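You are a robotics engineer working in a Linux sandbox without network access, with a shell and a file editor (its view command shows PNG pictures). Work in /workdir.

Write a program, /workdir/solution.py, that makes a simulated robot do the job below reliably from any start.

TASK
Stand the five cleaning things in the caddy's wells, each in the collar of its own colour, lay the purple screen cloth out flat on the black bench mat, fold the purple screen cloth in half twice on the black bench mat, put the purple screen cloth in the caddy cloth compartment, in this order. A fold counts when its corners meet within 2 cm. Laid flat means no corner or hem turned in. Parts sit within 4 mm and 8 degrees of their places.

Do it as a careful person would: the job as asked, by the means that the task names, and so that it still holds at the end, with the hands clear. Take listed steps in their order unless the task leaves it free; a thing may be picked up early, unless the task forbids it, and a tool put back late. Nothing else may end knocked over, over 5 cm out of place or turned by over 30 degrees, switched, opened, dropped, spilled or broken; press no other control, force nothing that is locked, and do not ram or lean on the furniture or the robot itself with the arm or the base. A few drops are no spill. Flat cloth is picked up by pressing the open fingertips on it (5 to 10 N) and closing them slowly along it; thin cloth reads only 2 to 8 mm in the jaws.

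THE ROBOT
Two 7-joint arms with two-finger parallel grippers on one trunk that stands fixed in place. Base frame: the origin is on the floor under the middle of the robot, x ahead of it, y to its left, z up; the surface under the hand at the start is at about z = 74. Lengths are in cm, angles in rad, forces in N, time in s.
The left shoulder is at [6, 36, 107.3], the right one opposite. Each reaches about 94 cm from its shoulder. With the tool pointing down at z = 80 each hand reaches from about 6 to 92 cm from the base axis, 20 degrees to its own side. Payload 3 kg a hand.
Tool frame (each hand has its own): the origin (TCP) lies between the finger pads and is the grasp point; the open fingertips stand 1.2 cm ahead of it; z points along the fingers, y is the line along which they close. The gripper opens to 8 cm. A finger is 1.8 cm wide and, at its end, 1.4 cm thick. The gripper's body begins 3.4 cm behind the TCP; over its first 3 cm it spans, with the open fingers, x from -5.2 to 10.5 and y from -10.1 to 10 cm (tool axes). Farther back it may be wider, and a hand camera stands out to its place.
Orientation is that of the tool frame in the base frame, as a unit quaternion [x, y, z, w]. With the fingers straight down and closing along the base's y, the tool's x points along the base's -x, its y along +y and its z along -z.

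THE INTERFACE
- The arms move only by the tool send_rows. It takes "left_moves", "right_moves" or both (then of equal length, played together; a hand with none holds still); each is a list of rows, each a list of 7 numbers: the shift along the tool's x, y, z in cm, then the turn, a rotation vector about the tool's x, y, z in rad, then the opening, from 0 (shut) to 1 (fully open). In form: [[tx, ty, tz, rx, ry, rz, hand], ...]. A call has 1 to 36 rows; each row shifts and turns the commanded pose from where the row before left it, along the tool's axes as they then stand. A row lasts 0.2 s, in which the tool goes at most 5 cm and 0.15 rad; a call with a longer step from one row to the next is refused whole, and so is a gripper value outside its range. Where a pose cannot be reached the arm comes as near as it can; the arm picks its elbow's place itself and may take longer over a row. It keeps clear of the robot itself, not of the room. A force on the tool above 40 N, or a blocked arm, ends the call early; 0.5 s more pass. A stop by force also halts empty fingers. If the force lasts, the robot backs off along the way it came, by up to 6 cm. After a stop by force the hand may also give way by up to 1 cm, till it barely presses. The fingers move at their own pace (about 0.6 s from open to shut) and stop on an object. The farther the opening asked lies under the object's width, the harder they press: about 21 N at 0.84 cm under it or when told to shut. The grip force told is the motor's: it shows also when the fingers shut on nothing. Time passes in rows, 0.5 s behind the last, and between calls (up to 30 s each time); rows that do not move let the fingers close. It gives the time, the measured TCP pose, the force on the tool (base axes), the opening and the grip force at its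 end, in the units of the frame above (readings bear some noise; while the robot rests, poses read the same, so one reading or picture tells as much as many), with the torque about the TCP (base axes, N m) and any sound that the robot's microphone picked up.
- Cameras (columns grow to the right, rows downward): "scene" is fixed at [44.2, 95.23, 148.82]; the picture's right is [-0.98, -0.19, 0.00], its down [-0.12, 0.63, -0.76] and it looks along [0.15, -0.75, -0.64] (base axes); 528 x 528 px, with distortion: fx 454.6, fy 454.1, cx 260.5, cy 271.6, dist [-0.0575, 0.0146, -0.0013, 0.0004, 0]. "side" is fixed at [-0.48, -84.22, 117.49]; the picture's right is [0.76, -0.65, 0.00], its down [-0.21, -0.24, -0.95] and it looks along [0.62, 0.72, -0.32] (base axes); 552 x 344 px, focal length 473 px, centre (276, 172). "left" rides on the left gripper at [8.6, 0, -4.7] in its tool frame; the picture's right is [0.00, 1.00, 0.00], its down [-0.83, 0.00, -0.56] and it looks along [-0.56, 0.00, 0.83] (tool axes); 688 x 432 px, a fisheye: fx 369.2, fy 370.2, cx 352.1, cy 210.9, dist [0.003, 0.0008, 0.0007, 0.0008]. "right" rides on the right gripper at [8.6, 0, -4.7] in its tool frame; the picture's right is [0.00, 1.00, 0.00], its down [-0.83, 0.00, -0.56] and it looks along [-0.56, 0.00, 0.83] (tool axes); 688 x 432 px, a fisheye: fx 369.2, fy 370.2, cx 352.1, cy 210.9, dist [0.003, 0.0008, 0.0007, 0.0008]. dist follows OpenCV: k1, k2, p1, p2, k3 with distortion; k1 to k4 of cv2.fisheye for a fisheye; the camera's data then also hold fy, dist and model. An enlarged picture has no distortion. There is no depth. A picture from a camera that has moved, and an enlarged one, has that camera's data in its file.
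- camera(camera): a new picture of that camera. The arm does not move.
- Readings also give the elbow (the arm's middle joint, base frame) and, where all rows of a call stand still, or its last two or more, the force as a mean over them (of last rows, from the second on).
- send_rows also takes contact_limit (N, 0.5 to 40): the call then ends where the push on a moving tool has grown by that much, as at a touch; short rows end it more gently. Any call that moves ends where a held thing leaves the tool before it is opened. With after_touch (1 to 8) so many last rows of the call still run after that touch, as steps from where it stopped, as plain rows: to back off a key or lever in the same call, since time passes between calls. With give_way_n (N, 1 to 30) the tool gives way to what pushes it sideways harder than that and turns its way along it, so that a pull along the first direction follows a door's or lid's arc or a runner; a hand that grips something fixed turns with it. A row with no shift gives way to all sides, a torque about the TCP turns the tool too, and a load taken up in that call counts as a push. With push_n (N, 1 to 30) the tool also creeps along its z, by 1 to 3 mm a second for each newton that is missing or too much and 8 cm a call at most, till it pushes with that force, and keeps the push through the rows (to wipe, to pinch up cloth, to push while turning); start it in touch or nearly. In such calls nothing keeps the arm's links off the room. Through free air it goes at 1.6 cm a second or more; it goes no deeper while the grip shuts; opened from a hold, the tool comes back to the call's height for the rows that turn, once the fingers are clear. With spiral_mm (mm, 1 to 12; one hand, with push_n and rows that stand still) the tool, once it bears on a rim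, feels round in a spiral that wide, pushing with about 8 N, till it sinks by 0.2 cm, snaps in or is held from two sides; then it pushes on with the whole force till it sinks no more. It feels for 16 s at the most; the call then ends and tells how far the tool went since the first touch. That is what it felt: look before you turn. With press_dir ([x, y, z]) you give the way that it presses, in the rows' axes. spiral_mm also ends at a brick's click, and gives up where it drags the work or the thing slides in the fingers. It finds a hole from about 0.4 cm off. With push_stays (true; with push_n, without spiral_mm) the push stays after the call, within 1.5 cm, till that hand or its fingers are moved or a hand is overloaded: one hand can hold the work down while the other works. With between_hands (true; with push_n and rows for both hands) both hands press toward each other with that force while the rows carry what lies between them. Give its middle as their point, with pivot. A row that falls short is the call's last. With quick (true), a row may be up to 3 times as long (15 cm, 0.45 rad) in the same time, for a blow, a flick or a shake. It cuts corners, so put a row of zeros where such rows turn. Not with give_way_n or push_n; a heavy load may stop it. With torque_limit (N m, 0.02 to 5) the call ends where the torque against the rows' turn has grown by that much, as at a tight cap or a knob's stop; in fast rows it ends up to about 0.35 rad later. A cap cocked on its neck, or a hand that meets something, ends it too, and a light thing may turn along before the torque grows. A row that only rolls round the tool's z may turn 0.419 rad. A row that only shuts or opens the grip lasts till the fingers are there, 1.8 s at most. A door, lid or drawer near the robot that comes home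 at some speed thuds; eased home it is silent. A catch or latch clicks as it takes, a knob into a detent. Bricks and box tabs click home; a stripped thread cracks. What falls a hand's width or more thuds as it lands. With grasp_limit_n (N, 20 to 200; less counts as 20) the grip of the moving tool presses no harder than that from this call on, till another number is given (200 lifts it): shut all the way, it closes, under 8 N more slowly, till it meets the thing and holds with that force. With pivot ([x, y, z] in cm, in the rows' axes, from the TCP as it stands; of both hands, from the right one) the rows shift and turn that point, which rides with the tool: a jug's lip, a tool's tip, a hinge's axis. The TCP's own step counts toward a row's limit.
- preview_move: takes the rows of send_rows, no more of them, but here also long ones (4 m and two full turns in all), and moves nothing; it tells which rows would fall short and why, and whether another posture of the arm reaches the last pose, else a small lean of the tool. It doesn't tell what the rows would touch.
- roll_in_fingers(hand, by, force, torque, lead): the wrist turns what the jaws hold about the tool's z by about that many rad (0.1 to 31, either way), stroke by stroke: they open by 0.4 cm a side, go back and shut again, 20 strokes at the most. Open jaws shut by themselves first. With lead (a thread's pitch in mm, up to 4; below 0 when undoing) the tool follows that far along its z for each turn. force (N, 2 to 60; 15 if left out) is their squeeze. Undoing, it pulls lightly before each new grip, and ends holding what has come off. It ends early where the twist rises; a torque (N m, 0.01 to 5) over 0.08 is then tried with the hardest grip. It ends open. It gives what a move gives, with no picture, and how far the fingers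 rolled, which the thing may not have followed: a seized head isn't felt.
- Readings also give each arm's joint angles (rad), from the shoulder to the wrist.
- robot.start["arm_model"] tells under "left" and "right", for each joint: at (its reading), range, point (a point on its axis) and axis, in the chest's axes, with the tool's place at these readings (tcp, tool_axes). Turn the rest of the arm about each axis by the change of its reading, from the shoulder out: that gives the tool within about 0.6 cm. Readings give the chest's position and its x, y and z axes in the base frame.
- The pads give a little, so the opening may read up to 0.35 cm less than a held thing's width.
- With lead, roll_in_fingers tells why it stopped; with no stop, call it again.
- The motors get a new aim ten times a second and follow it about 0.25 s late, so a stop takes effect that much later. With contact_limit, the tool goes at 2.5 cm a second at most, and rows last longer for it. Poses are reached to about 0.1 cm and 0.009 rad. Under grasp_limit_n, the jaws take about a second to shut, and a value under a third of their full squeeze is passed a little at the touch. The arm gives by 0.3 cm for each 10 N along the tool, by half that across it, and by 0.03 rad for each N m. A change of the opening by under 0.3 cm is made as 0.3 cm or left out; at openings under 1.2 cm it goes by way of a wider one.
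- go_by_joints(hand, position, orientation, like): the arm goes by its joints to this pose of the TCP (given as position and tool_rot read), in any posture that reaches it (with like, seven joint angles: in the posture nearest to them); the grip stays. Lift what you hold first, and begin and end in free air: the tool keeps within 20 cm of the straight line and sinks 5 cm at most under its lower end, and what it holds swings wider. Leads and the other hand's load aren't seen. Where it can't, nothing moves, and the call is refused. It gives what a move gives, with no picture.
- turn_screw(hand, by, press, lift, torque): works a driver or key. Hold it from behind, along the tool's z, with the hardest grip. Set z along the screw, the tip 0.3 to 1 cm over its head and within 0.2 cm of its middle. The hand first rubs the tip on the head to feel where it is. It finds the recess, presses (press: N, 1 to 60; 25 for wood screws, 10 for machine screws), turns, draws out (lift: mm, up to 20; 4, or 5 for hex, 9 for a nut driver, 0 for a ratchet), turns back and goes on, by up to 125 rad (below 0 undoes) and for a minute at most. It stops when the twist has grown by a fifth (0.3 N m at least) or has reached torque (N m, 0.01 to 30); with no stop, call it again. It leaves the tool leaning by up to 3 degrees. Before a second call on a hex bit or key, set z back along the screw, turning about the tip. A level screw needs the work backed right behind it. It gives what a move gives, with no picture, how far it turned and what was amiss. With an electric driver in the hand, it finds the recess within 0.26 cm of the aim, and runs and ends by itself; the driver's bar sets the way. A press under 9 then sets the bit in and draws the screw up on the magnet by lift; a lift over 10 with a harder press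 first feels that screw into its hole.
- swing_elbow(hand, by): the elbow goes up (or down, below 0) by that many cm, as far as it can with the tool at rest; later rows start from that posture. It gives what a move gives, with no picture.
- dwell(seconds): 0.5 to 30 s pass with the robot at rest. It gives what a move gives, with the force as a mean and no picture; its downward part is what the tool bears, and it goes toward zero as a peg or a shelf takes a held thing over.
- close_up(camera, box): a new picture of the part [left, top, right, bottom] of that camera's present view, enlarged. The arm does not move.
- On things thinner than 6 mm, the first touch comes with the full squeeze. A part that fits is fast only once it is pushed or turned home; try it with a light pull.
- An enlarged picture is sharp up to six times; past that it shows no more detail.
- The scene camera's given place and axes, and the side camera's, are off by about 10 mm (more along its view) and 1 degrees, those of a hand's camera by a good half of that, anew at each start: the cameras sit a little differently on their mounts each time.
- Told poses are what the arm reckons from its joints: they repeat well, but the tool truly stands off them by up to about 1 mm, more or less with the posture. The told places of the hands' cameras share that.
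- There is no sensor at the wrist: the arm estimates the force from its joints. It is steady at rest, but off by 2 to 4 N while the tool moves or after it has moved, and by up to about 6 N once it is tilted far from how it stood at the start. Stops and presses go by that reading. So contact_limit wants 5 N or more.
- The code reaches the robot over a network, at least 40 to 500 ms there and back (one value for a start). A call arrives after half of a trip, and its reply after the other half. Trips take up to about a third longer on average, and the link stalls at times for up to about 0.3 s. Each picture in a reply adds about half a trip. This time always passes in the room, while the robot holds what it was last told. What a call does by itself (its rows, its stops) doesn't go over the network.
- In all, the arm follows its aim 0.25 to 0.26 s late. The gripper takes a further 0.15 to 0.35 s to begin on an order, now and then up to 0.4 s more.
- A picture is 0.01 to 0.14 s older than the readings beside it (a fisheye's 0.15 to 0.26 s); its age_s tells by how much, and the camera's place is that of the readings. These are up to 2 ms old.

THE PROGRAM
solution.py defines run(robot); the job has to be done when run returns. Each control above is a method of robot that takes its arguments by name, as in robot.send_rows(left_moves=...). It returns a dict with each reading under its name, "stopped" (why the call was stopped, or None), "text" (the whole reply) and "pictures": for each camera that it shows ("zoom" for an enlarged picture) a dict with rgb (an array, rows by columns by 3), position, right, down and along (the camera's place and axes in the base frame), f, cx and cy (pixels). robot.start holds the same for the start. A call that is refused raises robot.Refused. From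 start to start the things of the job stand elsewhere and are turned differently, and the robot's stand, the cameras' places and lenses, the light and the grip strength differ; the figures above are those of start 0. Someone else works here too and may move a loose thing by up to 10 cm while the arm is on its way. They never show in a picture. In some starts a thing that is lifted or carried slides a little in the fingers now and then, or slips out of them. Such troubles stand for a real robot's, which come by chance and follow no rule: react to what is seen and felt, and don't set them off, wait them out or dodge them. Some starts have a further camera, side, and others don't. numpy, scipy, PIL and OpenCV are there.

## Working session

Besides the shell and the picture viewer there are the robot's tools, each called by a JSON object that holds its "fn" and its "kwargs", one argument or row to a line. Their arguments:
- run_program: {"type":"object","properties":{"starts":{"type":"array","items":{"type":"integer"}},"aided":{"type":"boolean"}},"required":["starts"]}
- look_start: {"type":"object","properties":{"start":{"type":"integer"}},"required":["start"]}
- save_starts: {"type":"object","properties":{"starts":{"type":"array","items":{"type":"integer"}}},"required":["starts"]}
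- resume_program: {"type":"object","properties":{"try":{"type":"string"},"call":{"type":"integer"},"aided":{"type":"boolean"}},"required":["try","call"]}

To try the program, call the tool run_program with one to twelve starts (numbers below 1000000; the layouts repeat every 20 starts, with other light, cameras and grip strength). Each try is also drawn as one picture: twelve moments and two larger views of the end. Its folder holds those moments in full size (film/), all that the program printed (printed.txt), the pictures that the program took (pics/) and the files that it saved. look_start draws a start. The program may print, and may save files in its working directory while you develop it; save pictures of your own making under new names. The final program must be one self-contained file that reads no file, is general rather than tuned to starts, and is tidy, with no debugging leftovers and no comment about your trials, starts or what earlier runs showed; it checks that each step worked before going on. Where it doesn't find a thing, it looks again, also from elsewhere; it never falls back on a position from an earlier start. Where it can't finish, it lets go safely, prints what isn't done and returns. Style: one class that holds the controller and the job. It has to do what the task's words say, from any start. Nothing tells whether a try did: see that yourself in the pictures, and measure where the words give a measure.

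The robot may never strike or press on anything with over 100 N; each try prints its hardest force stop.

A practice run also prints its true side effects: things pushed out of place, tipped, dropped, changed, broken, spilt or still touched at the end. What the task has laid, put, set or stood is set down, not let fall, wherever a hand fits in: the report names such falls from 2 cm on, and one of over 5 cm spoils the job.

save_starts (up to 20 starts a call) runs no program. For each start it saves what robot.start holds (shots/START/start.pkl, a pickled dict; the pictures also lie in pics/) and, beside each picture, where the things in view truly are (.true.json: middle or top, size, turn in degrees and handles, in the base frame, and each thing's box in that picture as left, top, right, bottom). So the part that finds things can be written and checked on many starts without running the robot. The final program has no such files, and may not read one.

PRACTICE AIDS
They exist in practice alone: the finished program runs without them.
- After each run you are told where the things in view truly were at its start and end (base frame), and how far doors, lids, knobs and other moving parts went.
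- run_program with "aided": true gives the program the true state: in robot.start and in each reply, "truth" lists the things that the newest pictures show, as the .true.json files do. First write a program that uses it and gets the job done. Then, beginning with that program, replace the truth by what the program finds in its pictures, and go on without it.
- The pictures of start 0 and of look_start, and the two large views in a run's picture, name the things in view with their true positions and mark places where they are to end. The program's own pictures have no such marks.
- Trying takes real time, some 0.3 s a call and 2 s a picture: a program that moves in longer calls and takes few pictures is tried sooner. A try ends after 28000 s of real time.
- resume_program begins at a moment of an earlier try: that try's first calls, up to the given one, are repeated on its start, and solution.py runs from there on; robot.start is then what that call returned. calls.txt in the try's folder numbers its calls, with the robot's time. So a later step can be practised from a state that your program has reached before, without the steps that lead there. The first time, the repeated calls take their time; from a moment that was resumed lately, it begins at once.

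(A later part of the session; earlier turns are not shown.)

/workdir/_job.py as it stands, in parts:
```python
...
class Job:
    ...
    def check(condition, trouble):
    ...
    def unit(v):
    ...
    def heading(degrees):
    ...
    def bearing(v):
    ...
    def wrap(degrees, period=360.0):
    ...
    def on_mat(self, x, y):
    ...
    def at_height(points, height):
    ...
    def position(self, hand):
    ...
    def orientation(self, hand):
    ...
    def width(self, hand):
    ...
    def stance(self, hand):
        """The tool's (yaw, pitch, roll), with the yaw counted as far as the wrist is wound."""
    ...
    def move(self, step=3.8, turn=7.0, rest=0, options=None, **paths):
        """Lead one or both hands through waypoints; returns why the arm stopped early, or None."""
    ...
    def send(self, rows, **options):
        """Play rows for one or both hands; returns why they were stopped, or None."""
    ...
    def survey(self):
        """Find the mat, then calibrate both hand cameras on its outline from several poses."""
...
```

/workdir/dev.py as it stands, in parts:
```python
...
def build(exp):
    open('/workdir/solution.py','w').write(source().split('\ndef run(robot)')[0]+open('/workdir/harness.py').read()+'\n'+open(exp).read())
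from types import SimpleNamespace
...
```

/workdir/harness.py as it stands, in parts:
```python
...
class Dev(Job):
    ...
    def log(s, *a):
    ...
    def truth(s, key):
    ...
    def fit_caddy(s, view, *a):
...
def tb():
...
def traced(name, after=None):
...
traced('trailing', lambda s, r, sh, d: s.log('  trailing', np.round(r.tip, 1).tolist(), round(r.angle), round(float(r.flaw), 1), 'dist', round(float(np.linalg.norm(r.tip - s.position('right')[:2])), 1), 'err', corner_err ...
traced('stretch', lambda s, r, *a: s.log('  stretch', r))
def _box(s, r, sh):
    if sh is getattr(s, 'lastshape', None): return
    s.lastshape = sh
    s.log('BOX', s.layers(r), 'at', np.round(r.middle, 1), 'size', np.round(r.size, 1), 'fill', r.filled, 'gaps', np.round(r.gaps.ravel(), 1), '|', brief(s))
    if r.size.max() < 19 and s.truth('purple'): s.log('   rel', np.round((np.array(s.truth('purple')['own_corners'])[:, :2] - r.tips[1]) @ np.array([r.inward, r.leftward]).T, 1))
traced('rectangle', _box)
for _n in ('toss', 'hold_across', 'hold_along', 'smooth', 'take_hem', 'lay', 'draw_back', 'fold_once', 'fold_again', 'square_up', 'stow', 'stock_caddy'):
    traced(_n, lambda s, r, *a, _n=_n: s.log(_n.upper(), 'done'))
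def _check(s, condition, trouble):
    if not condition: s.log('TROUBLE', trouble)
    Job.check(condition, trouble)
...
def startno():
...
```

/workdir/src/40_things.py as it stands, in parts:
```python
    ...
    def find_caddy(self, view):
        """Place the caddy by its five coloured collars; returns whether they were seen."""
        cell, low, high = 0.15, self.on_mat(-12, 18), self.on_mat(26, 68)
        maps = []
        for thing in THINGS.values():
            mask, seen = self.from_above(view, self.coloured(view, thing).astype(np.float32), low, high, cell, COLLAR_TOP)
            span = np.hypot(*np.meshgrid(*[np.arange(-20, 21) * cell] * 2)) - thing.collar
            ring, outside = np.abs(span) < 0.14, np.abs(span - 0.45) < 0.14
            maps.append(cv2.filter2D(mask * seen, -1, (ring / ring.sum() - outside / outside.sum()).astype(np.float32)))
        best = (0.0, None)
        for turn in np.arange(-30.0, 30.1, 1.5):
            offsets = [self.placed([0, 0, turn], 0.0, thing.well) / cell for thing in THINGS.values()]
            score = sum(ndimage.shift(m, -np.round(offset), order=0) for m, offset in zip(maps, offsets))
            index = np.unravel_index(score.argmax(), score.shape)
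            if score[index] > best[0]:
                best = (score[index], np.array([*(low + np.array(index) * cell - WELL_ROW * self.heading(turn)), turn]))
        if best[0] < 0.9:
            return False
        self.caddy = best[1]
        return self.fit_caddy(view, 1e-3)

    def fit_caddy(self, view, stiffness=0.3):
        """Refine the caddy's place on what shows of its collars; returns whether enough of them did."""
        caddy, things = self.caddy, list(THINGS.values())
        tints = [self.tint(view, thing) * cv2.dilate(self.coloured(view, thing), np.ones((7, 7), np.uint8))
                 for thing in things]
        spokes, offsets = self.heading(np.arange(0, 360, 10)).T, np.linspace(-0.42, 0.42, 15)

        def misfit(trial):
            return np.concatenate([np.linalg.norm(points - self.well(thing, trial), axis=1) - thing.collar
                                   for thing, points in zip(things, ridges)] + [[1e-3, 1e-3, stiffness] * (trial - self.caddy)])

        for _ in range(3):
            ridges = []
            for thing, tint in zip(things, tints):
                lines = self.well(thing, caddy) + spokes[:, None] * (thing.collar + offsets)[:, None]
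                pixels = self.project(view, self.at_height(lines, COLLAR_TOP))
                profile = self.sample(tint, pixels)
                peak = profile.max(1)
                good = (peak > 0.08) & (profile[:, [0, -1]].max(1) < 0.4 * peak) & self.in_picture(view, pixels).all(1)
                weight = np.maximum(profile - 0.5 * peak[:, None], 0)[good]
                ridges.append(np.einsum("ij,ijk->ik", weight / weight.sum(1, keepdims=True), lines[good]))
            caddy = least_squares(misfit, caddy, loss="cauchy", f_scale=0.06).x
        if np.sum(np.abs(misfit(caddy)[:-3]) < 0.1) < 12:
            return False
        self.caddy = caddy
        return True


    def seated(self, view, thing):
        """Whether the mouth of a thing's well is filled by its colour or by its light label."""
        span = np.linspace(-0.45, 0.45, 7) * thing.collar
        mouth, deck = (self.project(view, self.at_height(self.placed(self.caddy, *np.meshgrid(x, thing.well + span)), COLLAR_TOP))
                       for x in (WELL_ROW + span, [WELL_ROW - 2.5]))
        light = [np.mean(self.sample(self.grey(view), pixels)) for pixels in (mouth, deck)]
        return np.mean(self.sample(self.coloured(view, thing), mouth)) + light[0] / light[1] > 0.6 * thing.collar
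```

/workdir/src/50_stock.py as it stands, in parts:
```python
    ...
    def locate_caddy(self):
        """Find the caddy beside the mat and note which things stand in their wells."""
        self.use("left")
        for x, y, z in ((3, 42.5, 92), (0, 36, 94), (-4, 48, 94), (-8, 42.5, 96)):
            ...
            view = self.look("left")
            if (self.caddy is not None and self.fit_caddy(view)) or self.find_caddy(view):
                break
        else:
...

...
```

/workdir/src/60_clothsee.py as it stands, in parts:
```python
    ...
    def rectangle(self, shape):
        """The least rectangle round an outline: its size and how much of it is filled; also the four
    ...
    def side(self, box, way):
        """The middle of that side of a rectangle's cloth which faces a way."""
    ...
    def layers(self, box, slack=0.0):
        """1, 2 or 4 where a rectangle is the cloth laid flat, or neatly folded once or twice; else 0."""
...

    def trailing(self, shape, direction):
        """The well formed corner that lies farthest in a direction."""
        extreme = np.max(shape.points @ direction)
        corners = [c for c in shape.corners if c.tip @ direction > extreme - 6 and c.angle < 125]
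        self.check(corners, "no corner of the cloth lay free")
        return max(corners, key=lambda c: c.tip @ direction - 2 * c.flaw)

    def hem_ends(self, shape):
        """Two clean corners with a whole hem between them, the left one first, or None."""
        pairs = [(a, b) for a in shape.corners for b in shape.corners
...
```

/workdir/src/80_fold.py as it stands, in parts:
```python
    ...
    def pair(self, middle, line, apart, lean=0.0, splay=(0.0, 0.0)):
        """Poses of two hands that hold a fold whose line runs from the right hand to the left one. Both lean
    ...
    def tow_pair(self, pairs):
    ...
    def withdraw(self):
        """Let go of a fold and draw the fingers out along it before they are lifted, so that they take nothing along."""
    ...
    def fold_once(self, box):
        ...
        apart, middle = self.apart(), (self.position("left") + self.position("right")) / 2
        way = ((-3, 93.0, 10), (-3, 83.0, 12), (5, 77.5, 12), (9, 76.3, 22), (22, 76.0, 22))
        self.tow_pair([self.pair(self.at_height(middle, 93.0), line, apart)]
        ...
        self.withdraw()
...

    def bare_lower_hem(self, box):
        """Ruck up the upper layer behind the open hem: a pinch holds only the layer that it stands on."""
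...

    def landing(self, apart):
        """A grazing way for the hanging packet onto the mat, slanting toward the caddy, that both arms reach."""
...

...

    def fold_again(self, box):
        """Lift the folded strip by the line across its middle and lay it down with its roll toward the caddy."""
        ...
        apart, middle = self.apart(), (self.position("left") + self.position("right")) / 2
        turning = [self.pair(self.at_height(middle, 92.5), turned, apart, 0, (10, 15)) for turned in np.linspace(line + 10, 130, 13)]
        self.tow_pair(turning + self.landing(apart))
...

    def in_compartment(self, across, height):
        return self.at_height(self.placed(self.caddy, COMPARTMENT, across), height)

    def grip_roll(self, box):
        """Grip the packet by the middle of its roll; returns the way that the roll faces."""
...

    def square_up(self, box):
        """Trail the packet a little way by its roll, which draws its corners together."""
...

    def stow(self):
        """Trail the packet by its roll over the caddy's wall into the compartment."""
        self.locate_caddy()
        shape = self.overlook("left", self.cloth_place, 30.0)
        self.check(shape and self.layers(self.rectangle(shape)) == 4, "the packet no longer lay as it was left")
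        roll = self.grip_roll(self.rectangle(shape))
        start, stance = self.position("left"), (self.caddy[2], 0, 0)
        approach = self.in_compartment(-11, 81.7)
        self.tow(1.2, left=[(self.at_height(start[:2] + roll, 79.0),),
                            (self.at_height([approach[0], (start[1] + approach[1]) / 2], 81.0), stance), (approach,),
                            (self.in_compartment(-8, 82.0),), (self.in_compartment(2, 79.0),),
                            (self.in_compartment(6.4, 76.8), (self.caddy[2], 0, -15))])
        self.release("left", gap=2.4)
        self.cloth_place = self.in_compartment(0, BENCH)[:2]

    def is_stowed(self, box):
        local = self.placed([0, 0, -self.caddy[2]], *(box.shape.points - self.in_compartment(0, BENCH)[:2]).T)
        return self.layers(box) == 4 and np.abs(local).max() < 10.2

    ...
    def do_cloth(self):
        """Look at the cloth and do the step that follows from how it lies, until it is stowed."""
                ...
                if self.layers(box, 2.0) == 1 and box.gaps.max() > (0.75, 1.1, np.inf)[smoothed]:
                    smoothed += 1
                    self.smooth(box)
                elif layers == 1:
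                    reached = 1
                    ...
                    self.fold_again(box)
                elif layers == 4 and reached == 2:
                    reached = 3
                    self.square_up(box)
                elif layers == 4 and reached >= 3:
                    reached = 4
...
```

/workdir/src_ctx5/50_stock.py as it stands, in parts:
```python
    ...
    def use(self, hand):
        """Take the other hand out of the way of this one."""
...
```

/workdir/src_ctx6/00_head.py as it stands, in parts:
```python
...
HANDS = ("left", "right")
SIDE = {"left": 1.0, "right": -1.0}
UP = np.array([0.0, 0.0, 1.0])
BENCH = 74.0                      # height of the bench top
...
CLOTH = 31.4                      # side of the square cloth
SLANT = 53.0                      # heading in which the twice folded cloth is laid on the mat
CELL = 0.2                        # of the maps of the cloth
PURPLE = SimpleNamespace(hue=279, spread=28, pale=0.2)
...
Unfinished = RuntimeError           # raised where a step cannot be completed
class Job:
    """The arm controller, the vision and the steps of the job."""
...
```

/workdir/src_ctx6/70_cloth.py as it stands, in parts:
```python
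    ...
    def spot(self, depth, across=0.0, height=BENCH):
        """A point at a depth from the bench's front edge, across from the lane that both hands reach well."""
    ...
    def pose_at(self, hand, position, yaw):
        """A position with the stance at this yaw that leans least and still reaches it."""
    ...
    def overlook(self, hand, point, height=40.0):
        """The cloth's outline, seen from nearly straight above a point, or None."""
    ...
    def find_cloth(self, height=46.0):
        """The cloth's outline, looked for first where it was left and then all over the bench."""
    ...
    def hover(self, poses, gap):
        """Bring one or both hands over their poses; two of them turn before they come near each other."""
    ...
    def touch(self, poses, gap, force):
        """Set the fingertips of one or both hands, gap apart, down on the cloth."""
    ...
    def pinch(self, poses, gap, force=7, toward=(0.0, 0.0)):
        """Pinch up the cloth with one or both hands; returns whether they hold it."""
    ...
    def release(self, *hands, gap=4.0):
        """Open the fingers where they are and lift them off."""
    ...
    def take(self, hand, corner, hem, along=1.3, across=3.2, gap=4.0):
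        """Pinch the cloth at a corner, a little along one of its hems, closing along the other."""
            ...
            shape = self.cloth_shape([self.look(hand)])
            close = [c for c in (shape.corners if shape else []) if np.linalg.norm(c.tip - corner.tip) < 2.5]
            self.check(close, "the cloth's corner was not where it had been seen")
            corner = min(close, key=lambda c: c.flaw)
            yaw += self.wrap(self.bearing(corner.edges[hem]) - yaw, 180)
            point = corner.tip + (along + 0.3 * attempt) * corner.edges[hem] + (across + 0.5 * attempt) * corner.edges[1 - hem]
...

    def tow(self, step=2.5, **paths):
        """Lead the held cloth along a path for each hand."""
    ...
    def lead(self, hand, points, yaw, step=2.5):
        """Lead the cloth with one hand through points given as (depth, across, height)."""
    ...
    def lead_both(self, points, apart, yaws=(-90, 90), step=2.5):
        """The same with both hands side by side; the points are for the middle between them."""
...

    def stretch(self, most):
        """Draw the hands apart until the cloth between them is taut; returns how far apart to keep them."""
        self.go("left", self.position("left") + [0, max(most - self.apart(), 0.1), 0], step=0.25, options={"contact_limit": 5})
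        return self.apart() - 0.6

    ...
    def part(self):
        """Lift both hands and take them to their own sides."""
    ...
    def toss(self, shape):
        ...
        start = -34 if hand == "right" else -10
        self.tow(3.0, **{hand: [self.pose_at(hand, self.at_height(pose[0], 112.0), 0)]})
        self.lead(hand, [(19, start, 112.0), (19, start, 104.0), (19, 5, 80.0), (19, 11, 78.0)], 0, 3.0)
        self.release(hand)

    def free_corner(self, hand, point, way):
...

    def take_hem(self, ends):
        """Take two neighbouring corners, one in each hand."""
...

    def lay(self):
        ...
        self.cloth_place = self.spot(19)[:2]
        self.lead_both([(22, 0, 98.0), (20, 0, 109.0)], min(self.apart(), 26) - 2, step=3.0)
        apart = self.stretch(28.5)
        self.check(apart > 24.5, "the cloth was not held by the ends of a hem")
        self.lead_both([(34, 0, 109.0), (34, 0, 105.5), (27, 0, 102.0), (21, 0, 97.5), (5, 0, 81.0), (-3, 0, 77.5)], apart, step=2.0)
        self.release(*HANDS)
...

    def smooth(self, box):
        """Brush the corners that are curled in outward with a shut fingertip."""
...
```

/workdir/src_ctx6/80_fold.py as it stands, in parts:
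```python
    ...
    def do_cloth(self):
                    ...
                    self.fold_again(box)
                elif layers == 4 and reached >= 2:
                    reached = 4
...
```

View /workdir/v/a.png

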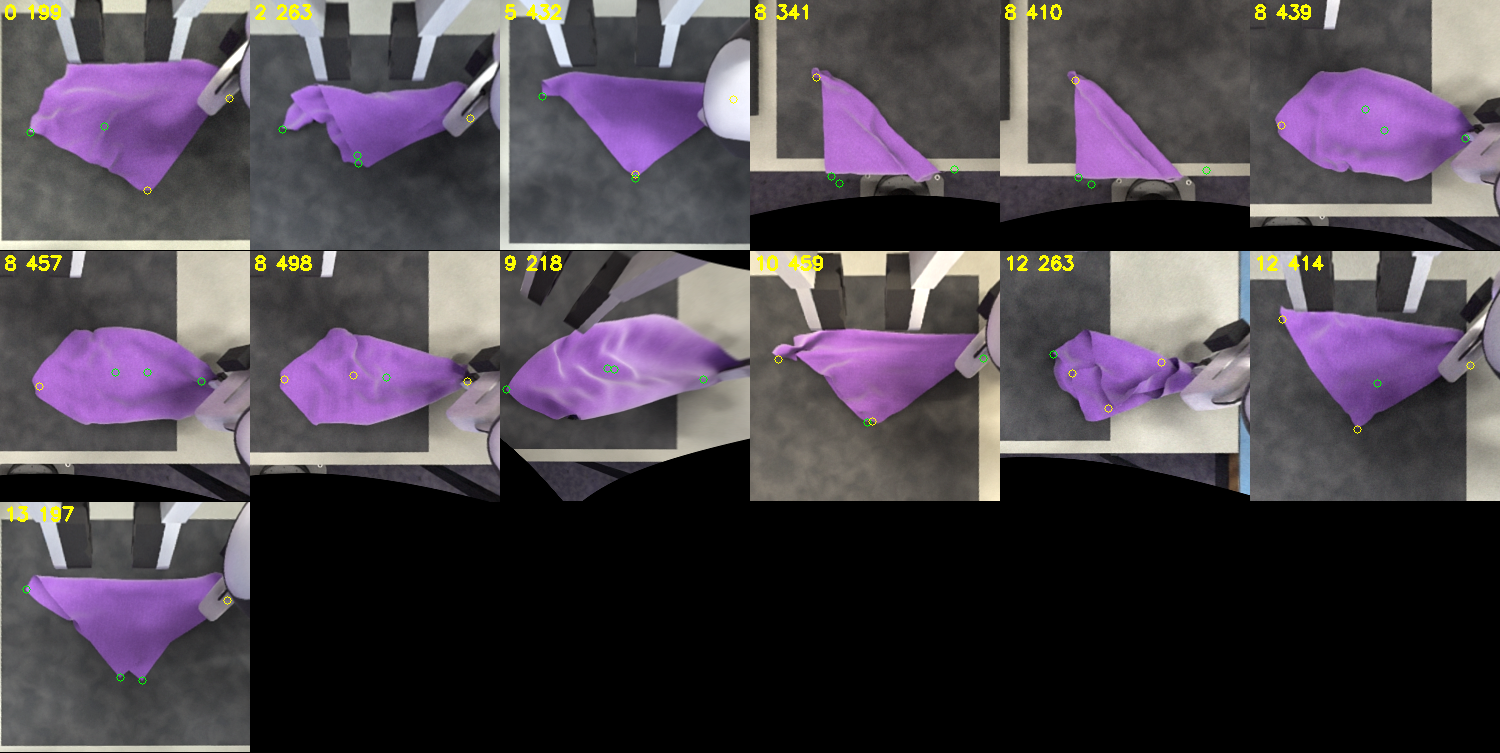

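```bash
cd /workdir && python3 - <<'E'
def sub(p,a,b):
    s=open(p).read(); assert s.count(a)==1,(p,a,s.count(a)); open(p,'w').write(s.replace(a,b))
def between(p,a,b,new):
    s=open(p).read(); i=s.index(a); k=s.index(b,i); open(p,'w').write(s[:i]+new+s[k:])
sub('src/40_things.py','return self.fit_caddy(view, 1e-3)','return self.fit_caddy(view, 1e-3) or len(self.stocked) > 2')
sub('src/50_stock.py','if (self.caddy is not None and self.fit_caddy(view)) or self.find_caddy(view):','if self.find_caddy(view):')
p='src/60_clothsee.py'
between(p,'    def trailing(self','    def hem_ends','''    def trailing(self, shape, direction):
        """The well formed corner that lies farthest in a direction, or else the outline's farthest point."""
        tip = shape.points[np.argmax(shape.points @ direction)]
        inward = self.bearing(shape.points[np.linalg.norm(shape.points - tip, axis=1) < 6].mean(0) - tip)
        blunt = SimpleNamespace(tip=tip, edges=self.heading(inward + np.array([-45, 45])).T, angle=90, flaw=3.5)
        corners = [c for c in shape.corners if c.tip @ direction > tip @ direction - 4 and c.angle < 125]
        return max([*corners, blunt], key=lambda c: c.tip @ direction - 2 * c.flaw)

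''')
p='src/70_cloth.py'
sub(p,'''            close = [c for c in (shape.corners if shape else []) if np.linalg.norm(c.tip - corner.tip) < 2.5]
            self.check(close, "the cloth's corner was not where it had been seen")
            corner = min(close, key=lambda c: c.flaw)
''','''            self.check(shape and cdist([corner.tip], shape.points).min() < 2.0, "the cloth's corner was not where it had been seen")
            corner = min((c for c in shape.corners if np.linalg.norm(c.tip - corner.tip) < 2.5), key=lambda c: c.flaw, default=corner)
''')
sub(p,'''    def stretch(self, most):
        """Draw the hands apart until the cloth between them is taut; returns how far apart to keep them."""''','''    def shake(self, *hands):
        """Jog the hanging cloth up and down, so that its folds fall out, and let it come to rest."""
        jog = {h: 2.5 * UP @ self.orientation(h) for h in hands}
        self.send({h: [[*(way * jog[h]).tolist(), 0.0, 0.0, 0.0, 0.0] for way in (1, -1, 1, -1, 1, -1, 0, 0, 0, 0, 0)] for h in hands})

    def stretch(self, most):
        """Draw the hands apart until the cloth between them is taut; returns how far apart they are."""''')
sub(p,'return self.apart() - 0.6','return self.apart()')
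sub(p,'''        self.tow(3.0, **{hand: [self.pose_at(hand, self.at_height(pose[0], 112.0), 0)]})
        self.lead(hand, [(19, start, 112.0), (19, start, 104.0), (19, 5, 80.0), (19, 11, 78.0)], 0, 3.0)
''','''        self.tow(3.0, **{hand: [self.pose_at(hand, point, 0) for point in (self.at_height(pose[0], 112.0), self.spot(19, start, 114.0))]})
        self.shake(hand)
        self.lead(hand, [(19, start, 106.0), (19, 5, 80.0), (19, 11, 78.0)], 0, 3.0)
''')
between(p,'''        for _ in range(3):
            self.use("right")
            self.take("right", corner, 0)''','    def take_hem','''        for _ in range(3):
            self.use("right")
            self.take("right", corner, 0)
            across = self.position("right")[1] - self.spot(0)[1]
            self.lead("right", [(19, across / 2, 100.0), (17, 5, 121.0)], 45, 3.5)
            self.shake("right")
            self.lead("right", [(17, 5, 118.5), (17, -4, 114.5), (17, -14, 109.0), (17, -37, 83.0), (17, -44, 77.5)], 45, 3.0)
            corner = self.free_corner("left", self.spot(17, -8), 90)
            if np.linalg.norm(corner.tip - self.position("right")[:2]) > 35.0:
                return self.take("left", corner, 1, 1.5, 6.5)
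            self.release("right")
        raise Unfinished("the cloth was not held by a corner")

    def hold_along(self):
        """Trail the cloth by its diagonal, which shows a third corner, and move the left hand to that one."""
        yaws = (self.stance("left")[0] + self.wrap(-45 - self.stance("left")[0], 180), 45)
        near = max(4.0, 40.0 - self.spot(0)[0])
        self.cloth_place = self.spot(near + 18)[:2]
        self.lead_both([(17, -10, 96.0), (near + 4, -2, 103.0)], min(self.apart(), 36.0) - 4, yaws, 3.0)
        apart = self.stretch(40.0) - 1.2
        self.check(apart > 31.0, "the cloth was not held by opposite corners")
        self.shake(*HANDS)
        self.lead_both([(near + depth, -2, height) for depth, height in ((0, 102.0), (0, 98.5), (6, 95.5), (11, 91.5), (23, 80.0), (28, 78.0))],
                       apart, yaws)
        self.release("left")
        corner = self.free_corner("left", self.spot(near + 14), 195)
        hem = self.position("right")[:2] - corner.tip
        self.check(20 < np.linalg.norm(hem) < 32, "no neighbouring corner lay free")
        self.take("left", corner, int(np.argmax(corner.edges @ hem)))

''')
sub(p,'''min(self.apart(), 26) - 2, step=3.0)
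        apart = self.stretch(28.5)
        self.check(apart > 24.5, "the cloth was not held by the ends of a hem")
''','''min(self.apart(), 24) - 2, step=3.0)
        apart = self.stretch(28.5) - 0.7
        self.check(apart > 22.0, "the cloth was not held by the ends of a hem")
        self.shake(*HANDS)
''')
s=open(p).read()
s=s[:s.index('    def smooth(self, box):')]+'''    def tauten(self, ends):
        """Press on both ends of a hem, the left one first, and slide them apart until its wrinkles are out."""
        way = self.unit(ends[0] - ends[1])
        inward = self.unit(self.cloth_place - ends.mean(0))
        poses = {h: self.pose_at(h, self.at_height(end + 2.0 * inward - SIDE[h] * 2.2 * way, BENCH + 2), -SIDE[h] * 60)
                 for h, end in zip(HANDS, ends)}
        slack = CLOTH + 1.6 - np.linalg.norm(ends[0] - ends[1])
        self.hover(poses, 0.0)
        self.touch(poses, 0.0, 4)
        self.move(step=0.25, rest=2, options={"push_n": 4},
                  **{h: [(self.position(h) + SIDE[h] * slack / 2 * self.at_height(way, 0.0),)] for h in HANDS})
        self.part()

'''+s[s.index('    def smooth(self, box):'):]
open(p,'w').write(s)
p='src/80_fold.py'
between(p,'''        way = ((-3, 93.0, 10)''','    def bare_lower_hem','''        self.tow_pair([self.pair(self.at_height(middle, 93.0), line, apart)])
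        self.draw_over_edge(apart)

    def draw_over_edge(self, apart, splay=(0.0, 0.0)):
        """Draw a hanging fold over the bench's edge onto the mat, so that its own weight keeps both halves smooth."""
        way = ((-3, 93.0, 10), (-3, 83.0, 12), (5, 77.5, 12), (9, 76.3, 22), (22, 76.0, 22))
        self.tow_pair([self.pair(self.spot(depth, 0, height), self.mat[2] + 90, apart, lean, splay) for depth, height, lean in way])
        self.withdraw()
        self.cloth_place = self.spot(15)[:2]

''')
between(p,'    def landing(self','    def fold_again','''    RUCK = 2.4
    TILT = 0.0

''')
between(p,'''        turning = [''','    def in_compartment','''        self.tow_pair([self.pair(self.at_height(middle, 93.0), turned, apart, 0, (10, 15)) for turned in np.linspace(line + 10, 90, 9)])
        self.hung(apart)
        self.draw_over_edge(apart, (10, 15))
        self.part()

    def hung(self, apart):
        pass

''')
between(p,'    def grip_roll','    def is_stowed','''    def stow(self):
        """Grip the packet by its roll and trail it round, over the caddy's wall, into the compartment."""
        self.locate_caddy()
        shape = self.overlook("left", self.cloth_place, 30.0)
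        self.check(shape and self.layers(self.rectangle(shape)) == 4, "the packet no longer lay as it was left")
        box = self.rectangle(shape)
        poses = {"left": (self.side(box, box.inward) + 0.1 * box.inward, (self.bearing(box.inward) - 90, 0, 0))}
        self.hover(poses, 5.0)
        self.check(self.pinch(poses, 5.0, 5, -box.inward), "the packet could not be gripped")
        start, yaw = self.position("left"), self.caddy[2]
        bend = [(self.at_height(start + [ahead, aside, 0], height), (yaw + turned - 90,))
                for ahead, aside, height, turned in ((1.5, 0, 79.0, 0), (4, 2, 80.0, 22), (5, 6, 80.5, 48), (4.5, 11, 81.0, 72))]
        self.tow(1.2, left=[*bend, (self.in_compartment(-14, 81.3), (yaw + 3,)), (self.in_compartment(-8, 82.0), (yaw,)),
                            (self.in_compartment(2, 79.0),), (self.in_compartment(6.4, 76.8), (yaw, 0, -15))])
        self.release("left", gap=2.4)
        self.cloth_place = self.in_compartment(0, BENCH)[:2]

''')
sub(p,'''                elif layers == 4 and reached == 2:
                    reached = 3
                    self.square_up(box)
                elif layers == 4 and reached >= 3:''','''                elif layers == 4 and reached >= 2:''')
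sub(p,'''                    smoothed += 1
                    self.smooth(box)
''','''                    smoothed += 1
                    self.smooth(box)
''')
sub('src/00_head.py','SLANT = 53.0                      # heading in which the twice folded cloth is laid on the mat\n','')
s=open('harness.py').read()
s=s.replace("'square_up', ","'tauten', ")
s=s.replace("traced('stretch', lambda s, r, *a: s.log('  stretch', r))","""traced('stretch', lambda s, r, *a: s.log('  stretch', r, s.width('left'), s.width('right')))
def lowest(s):
    t = s.truth('purple')
    return t and np.round(np.sort(s.position('right')[2] - np.array(t['own_corners'])[:, 2])).astype(int).tolist()
def _shake(s, *hands):
    a = lowest(s); Job.shake(s, *hands); s.log('  shake', len(hands), a, lowest(s))
Dev.shake = _shake
def layered(s, tag, origin=None):
    # corners [outer-bottom, inner-bottom, inner-top, outer-top] as (along line, ahead, z), relative to the inner-bottom one
    t = s.truth('purple')
    if t and getattr(s, 'order', None) is not None:
        c = np.array(t['own_corners'])[s.order]
        s.log('  LAY4', tag, ' '.join('(%.1f %.1f %.1f)' % tuple(p) for p in c[[0, 2, 3]] - c[1]), 'max %.1f' % cdist(c, c).max())
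def _fold_again(s, box):
    t = s.truth('purple'); s.order = None
    if t:
        c = np.array(t['own_corners']); k = np.argsort(c[:, 1]); r, l = k[:2], k[2:]
        s.order = [*r[np.argsort(-c[r, 2])], *l[np.argsort(c[l, 2])]]; layered(s, 'strip')
    Job.fold_again(s, box); s.log('FOLD_AGAIN done')
def _withdraw(s):
    if s.apart() < 20: layered(s, 'held'); s.log('   widths', s.width('left'), s.width('right'))
    Job.withdraw(s)
Dev.withdraw = _withdraw""")
s=s.replace("def _check(s,","Dev.fold_again = _fold_again\ndef _check(s,")
s=s.replace("if r.size.max() < 19 and s.truth('purple'): s.log('   rel', np.round((np.array(s.truth('purple')['own_corners'])[:, :2] - r.tips[1]) @ np.array([r.inward, r.leftward]).T, 1))","if r.size.max() < 19: layered(s, 'box')")
open('harness.py','w').write(s)
open('exp2.py','w').write('''def hung(s, apart):
    layered(s, 'hung')
    if s.TILT:
        s.move(step=1.5, left=[(s.position('left') + [0, -apart * (1 - np.cos(s.TILT)), apart * np.sin(s.TILT)],)], right=[(None,)])
        Job.shake(s, *HANDS)
        s.move(step=1.5, rest=2, left=[(s.position('left') - [0, -apart * (1 - np.cos(s.TILT)), apart * np.sin(s.TILT)],)], right=[(None,)])
        layered(s, 'tilted')
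Dev.hung = hung
def fold_once(s, box):
    for ends in box.tips[:2], box.tips[2:]:
        if np.linalg.norm(ends[0] - ends[1]) < CLOTH + 0.0:
            s.log('  hem', np.linalg.norm(ends[0] - ends[1])); s.tauten(ends); box = s.rectangle(s.find_cloth())
    Job.fold_once(s, box); s.log('FOLD_ONCE done')
Dev.fold_once = fold_once
def run(robot):
    j = Dev(robot); n = startno(); j.cap = 720
    j.TILT = (0, 0.5)[n % 2]; j.log('TILT', j.TILT)
    try:
        j.survey(); j.locate_caddy(); j.cloth_place = j.on_mat(-3, -41)
        while True:
            j.do_cloth(); j.log('DONE')
    except Exception as e:
        j.log(tb())
    j.log('END')
''')
E
python3 dev.py exp2.py && python3 -c "import solution"
```

```text
(no output)
```

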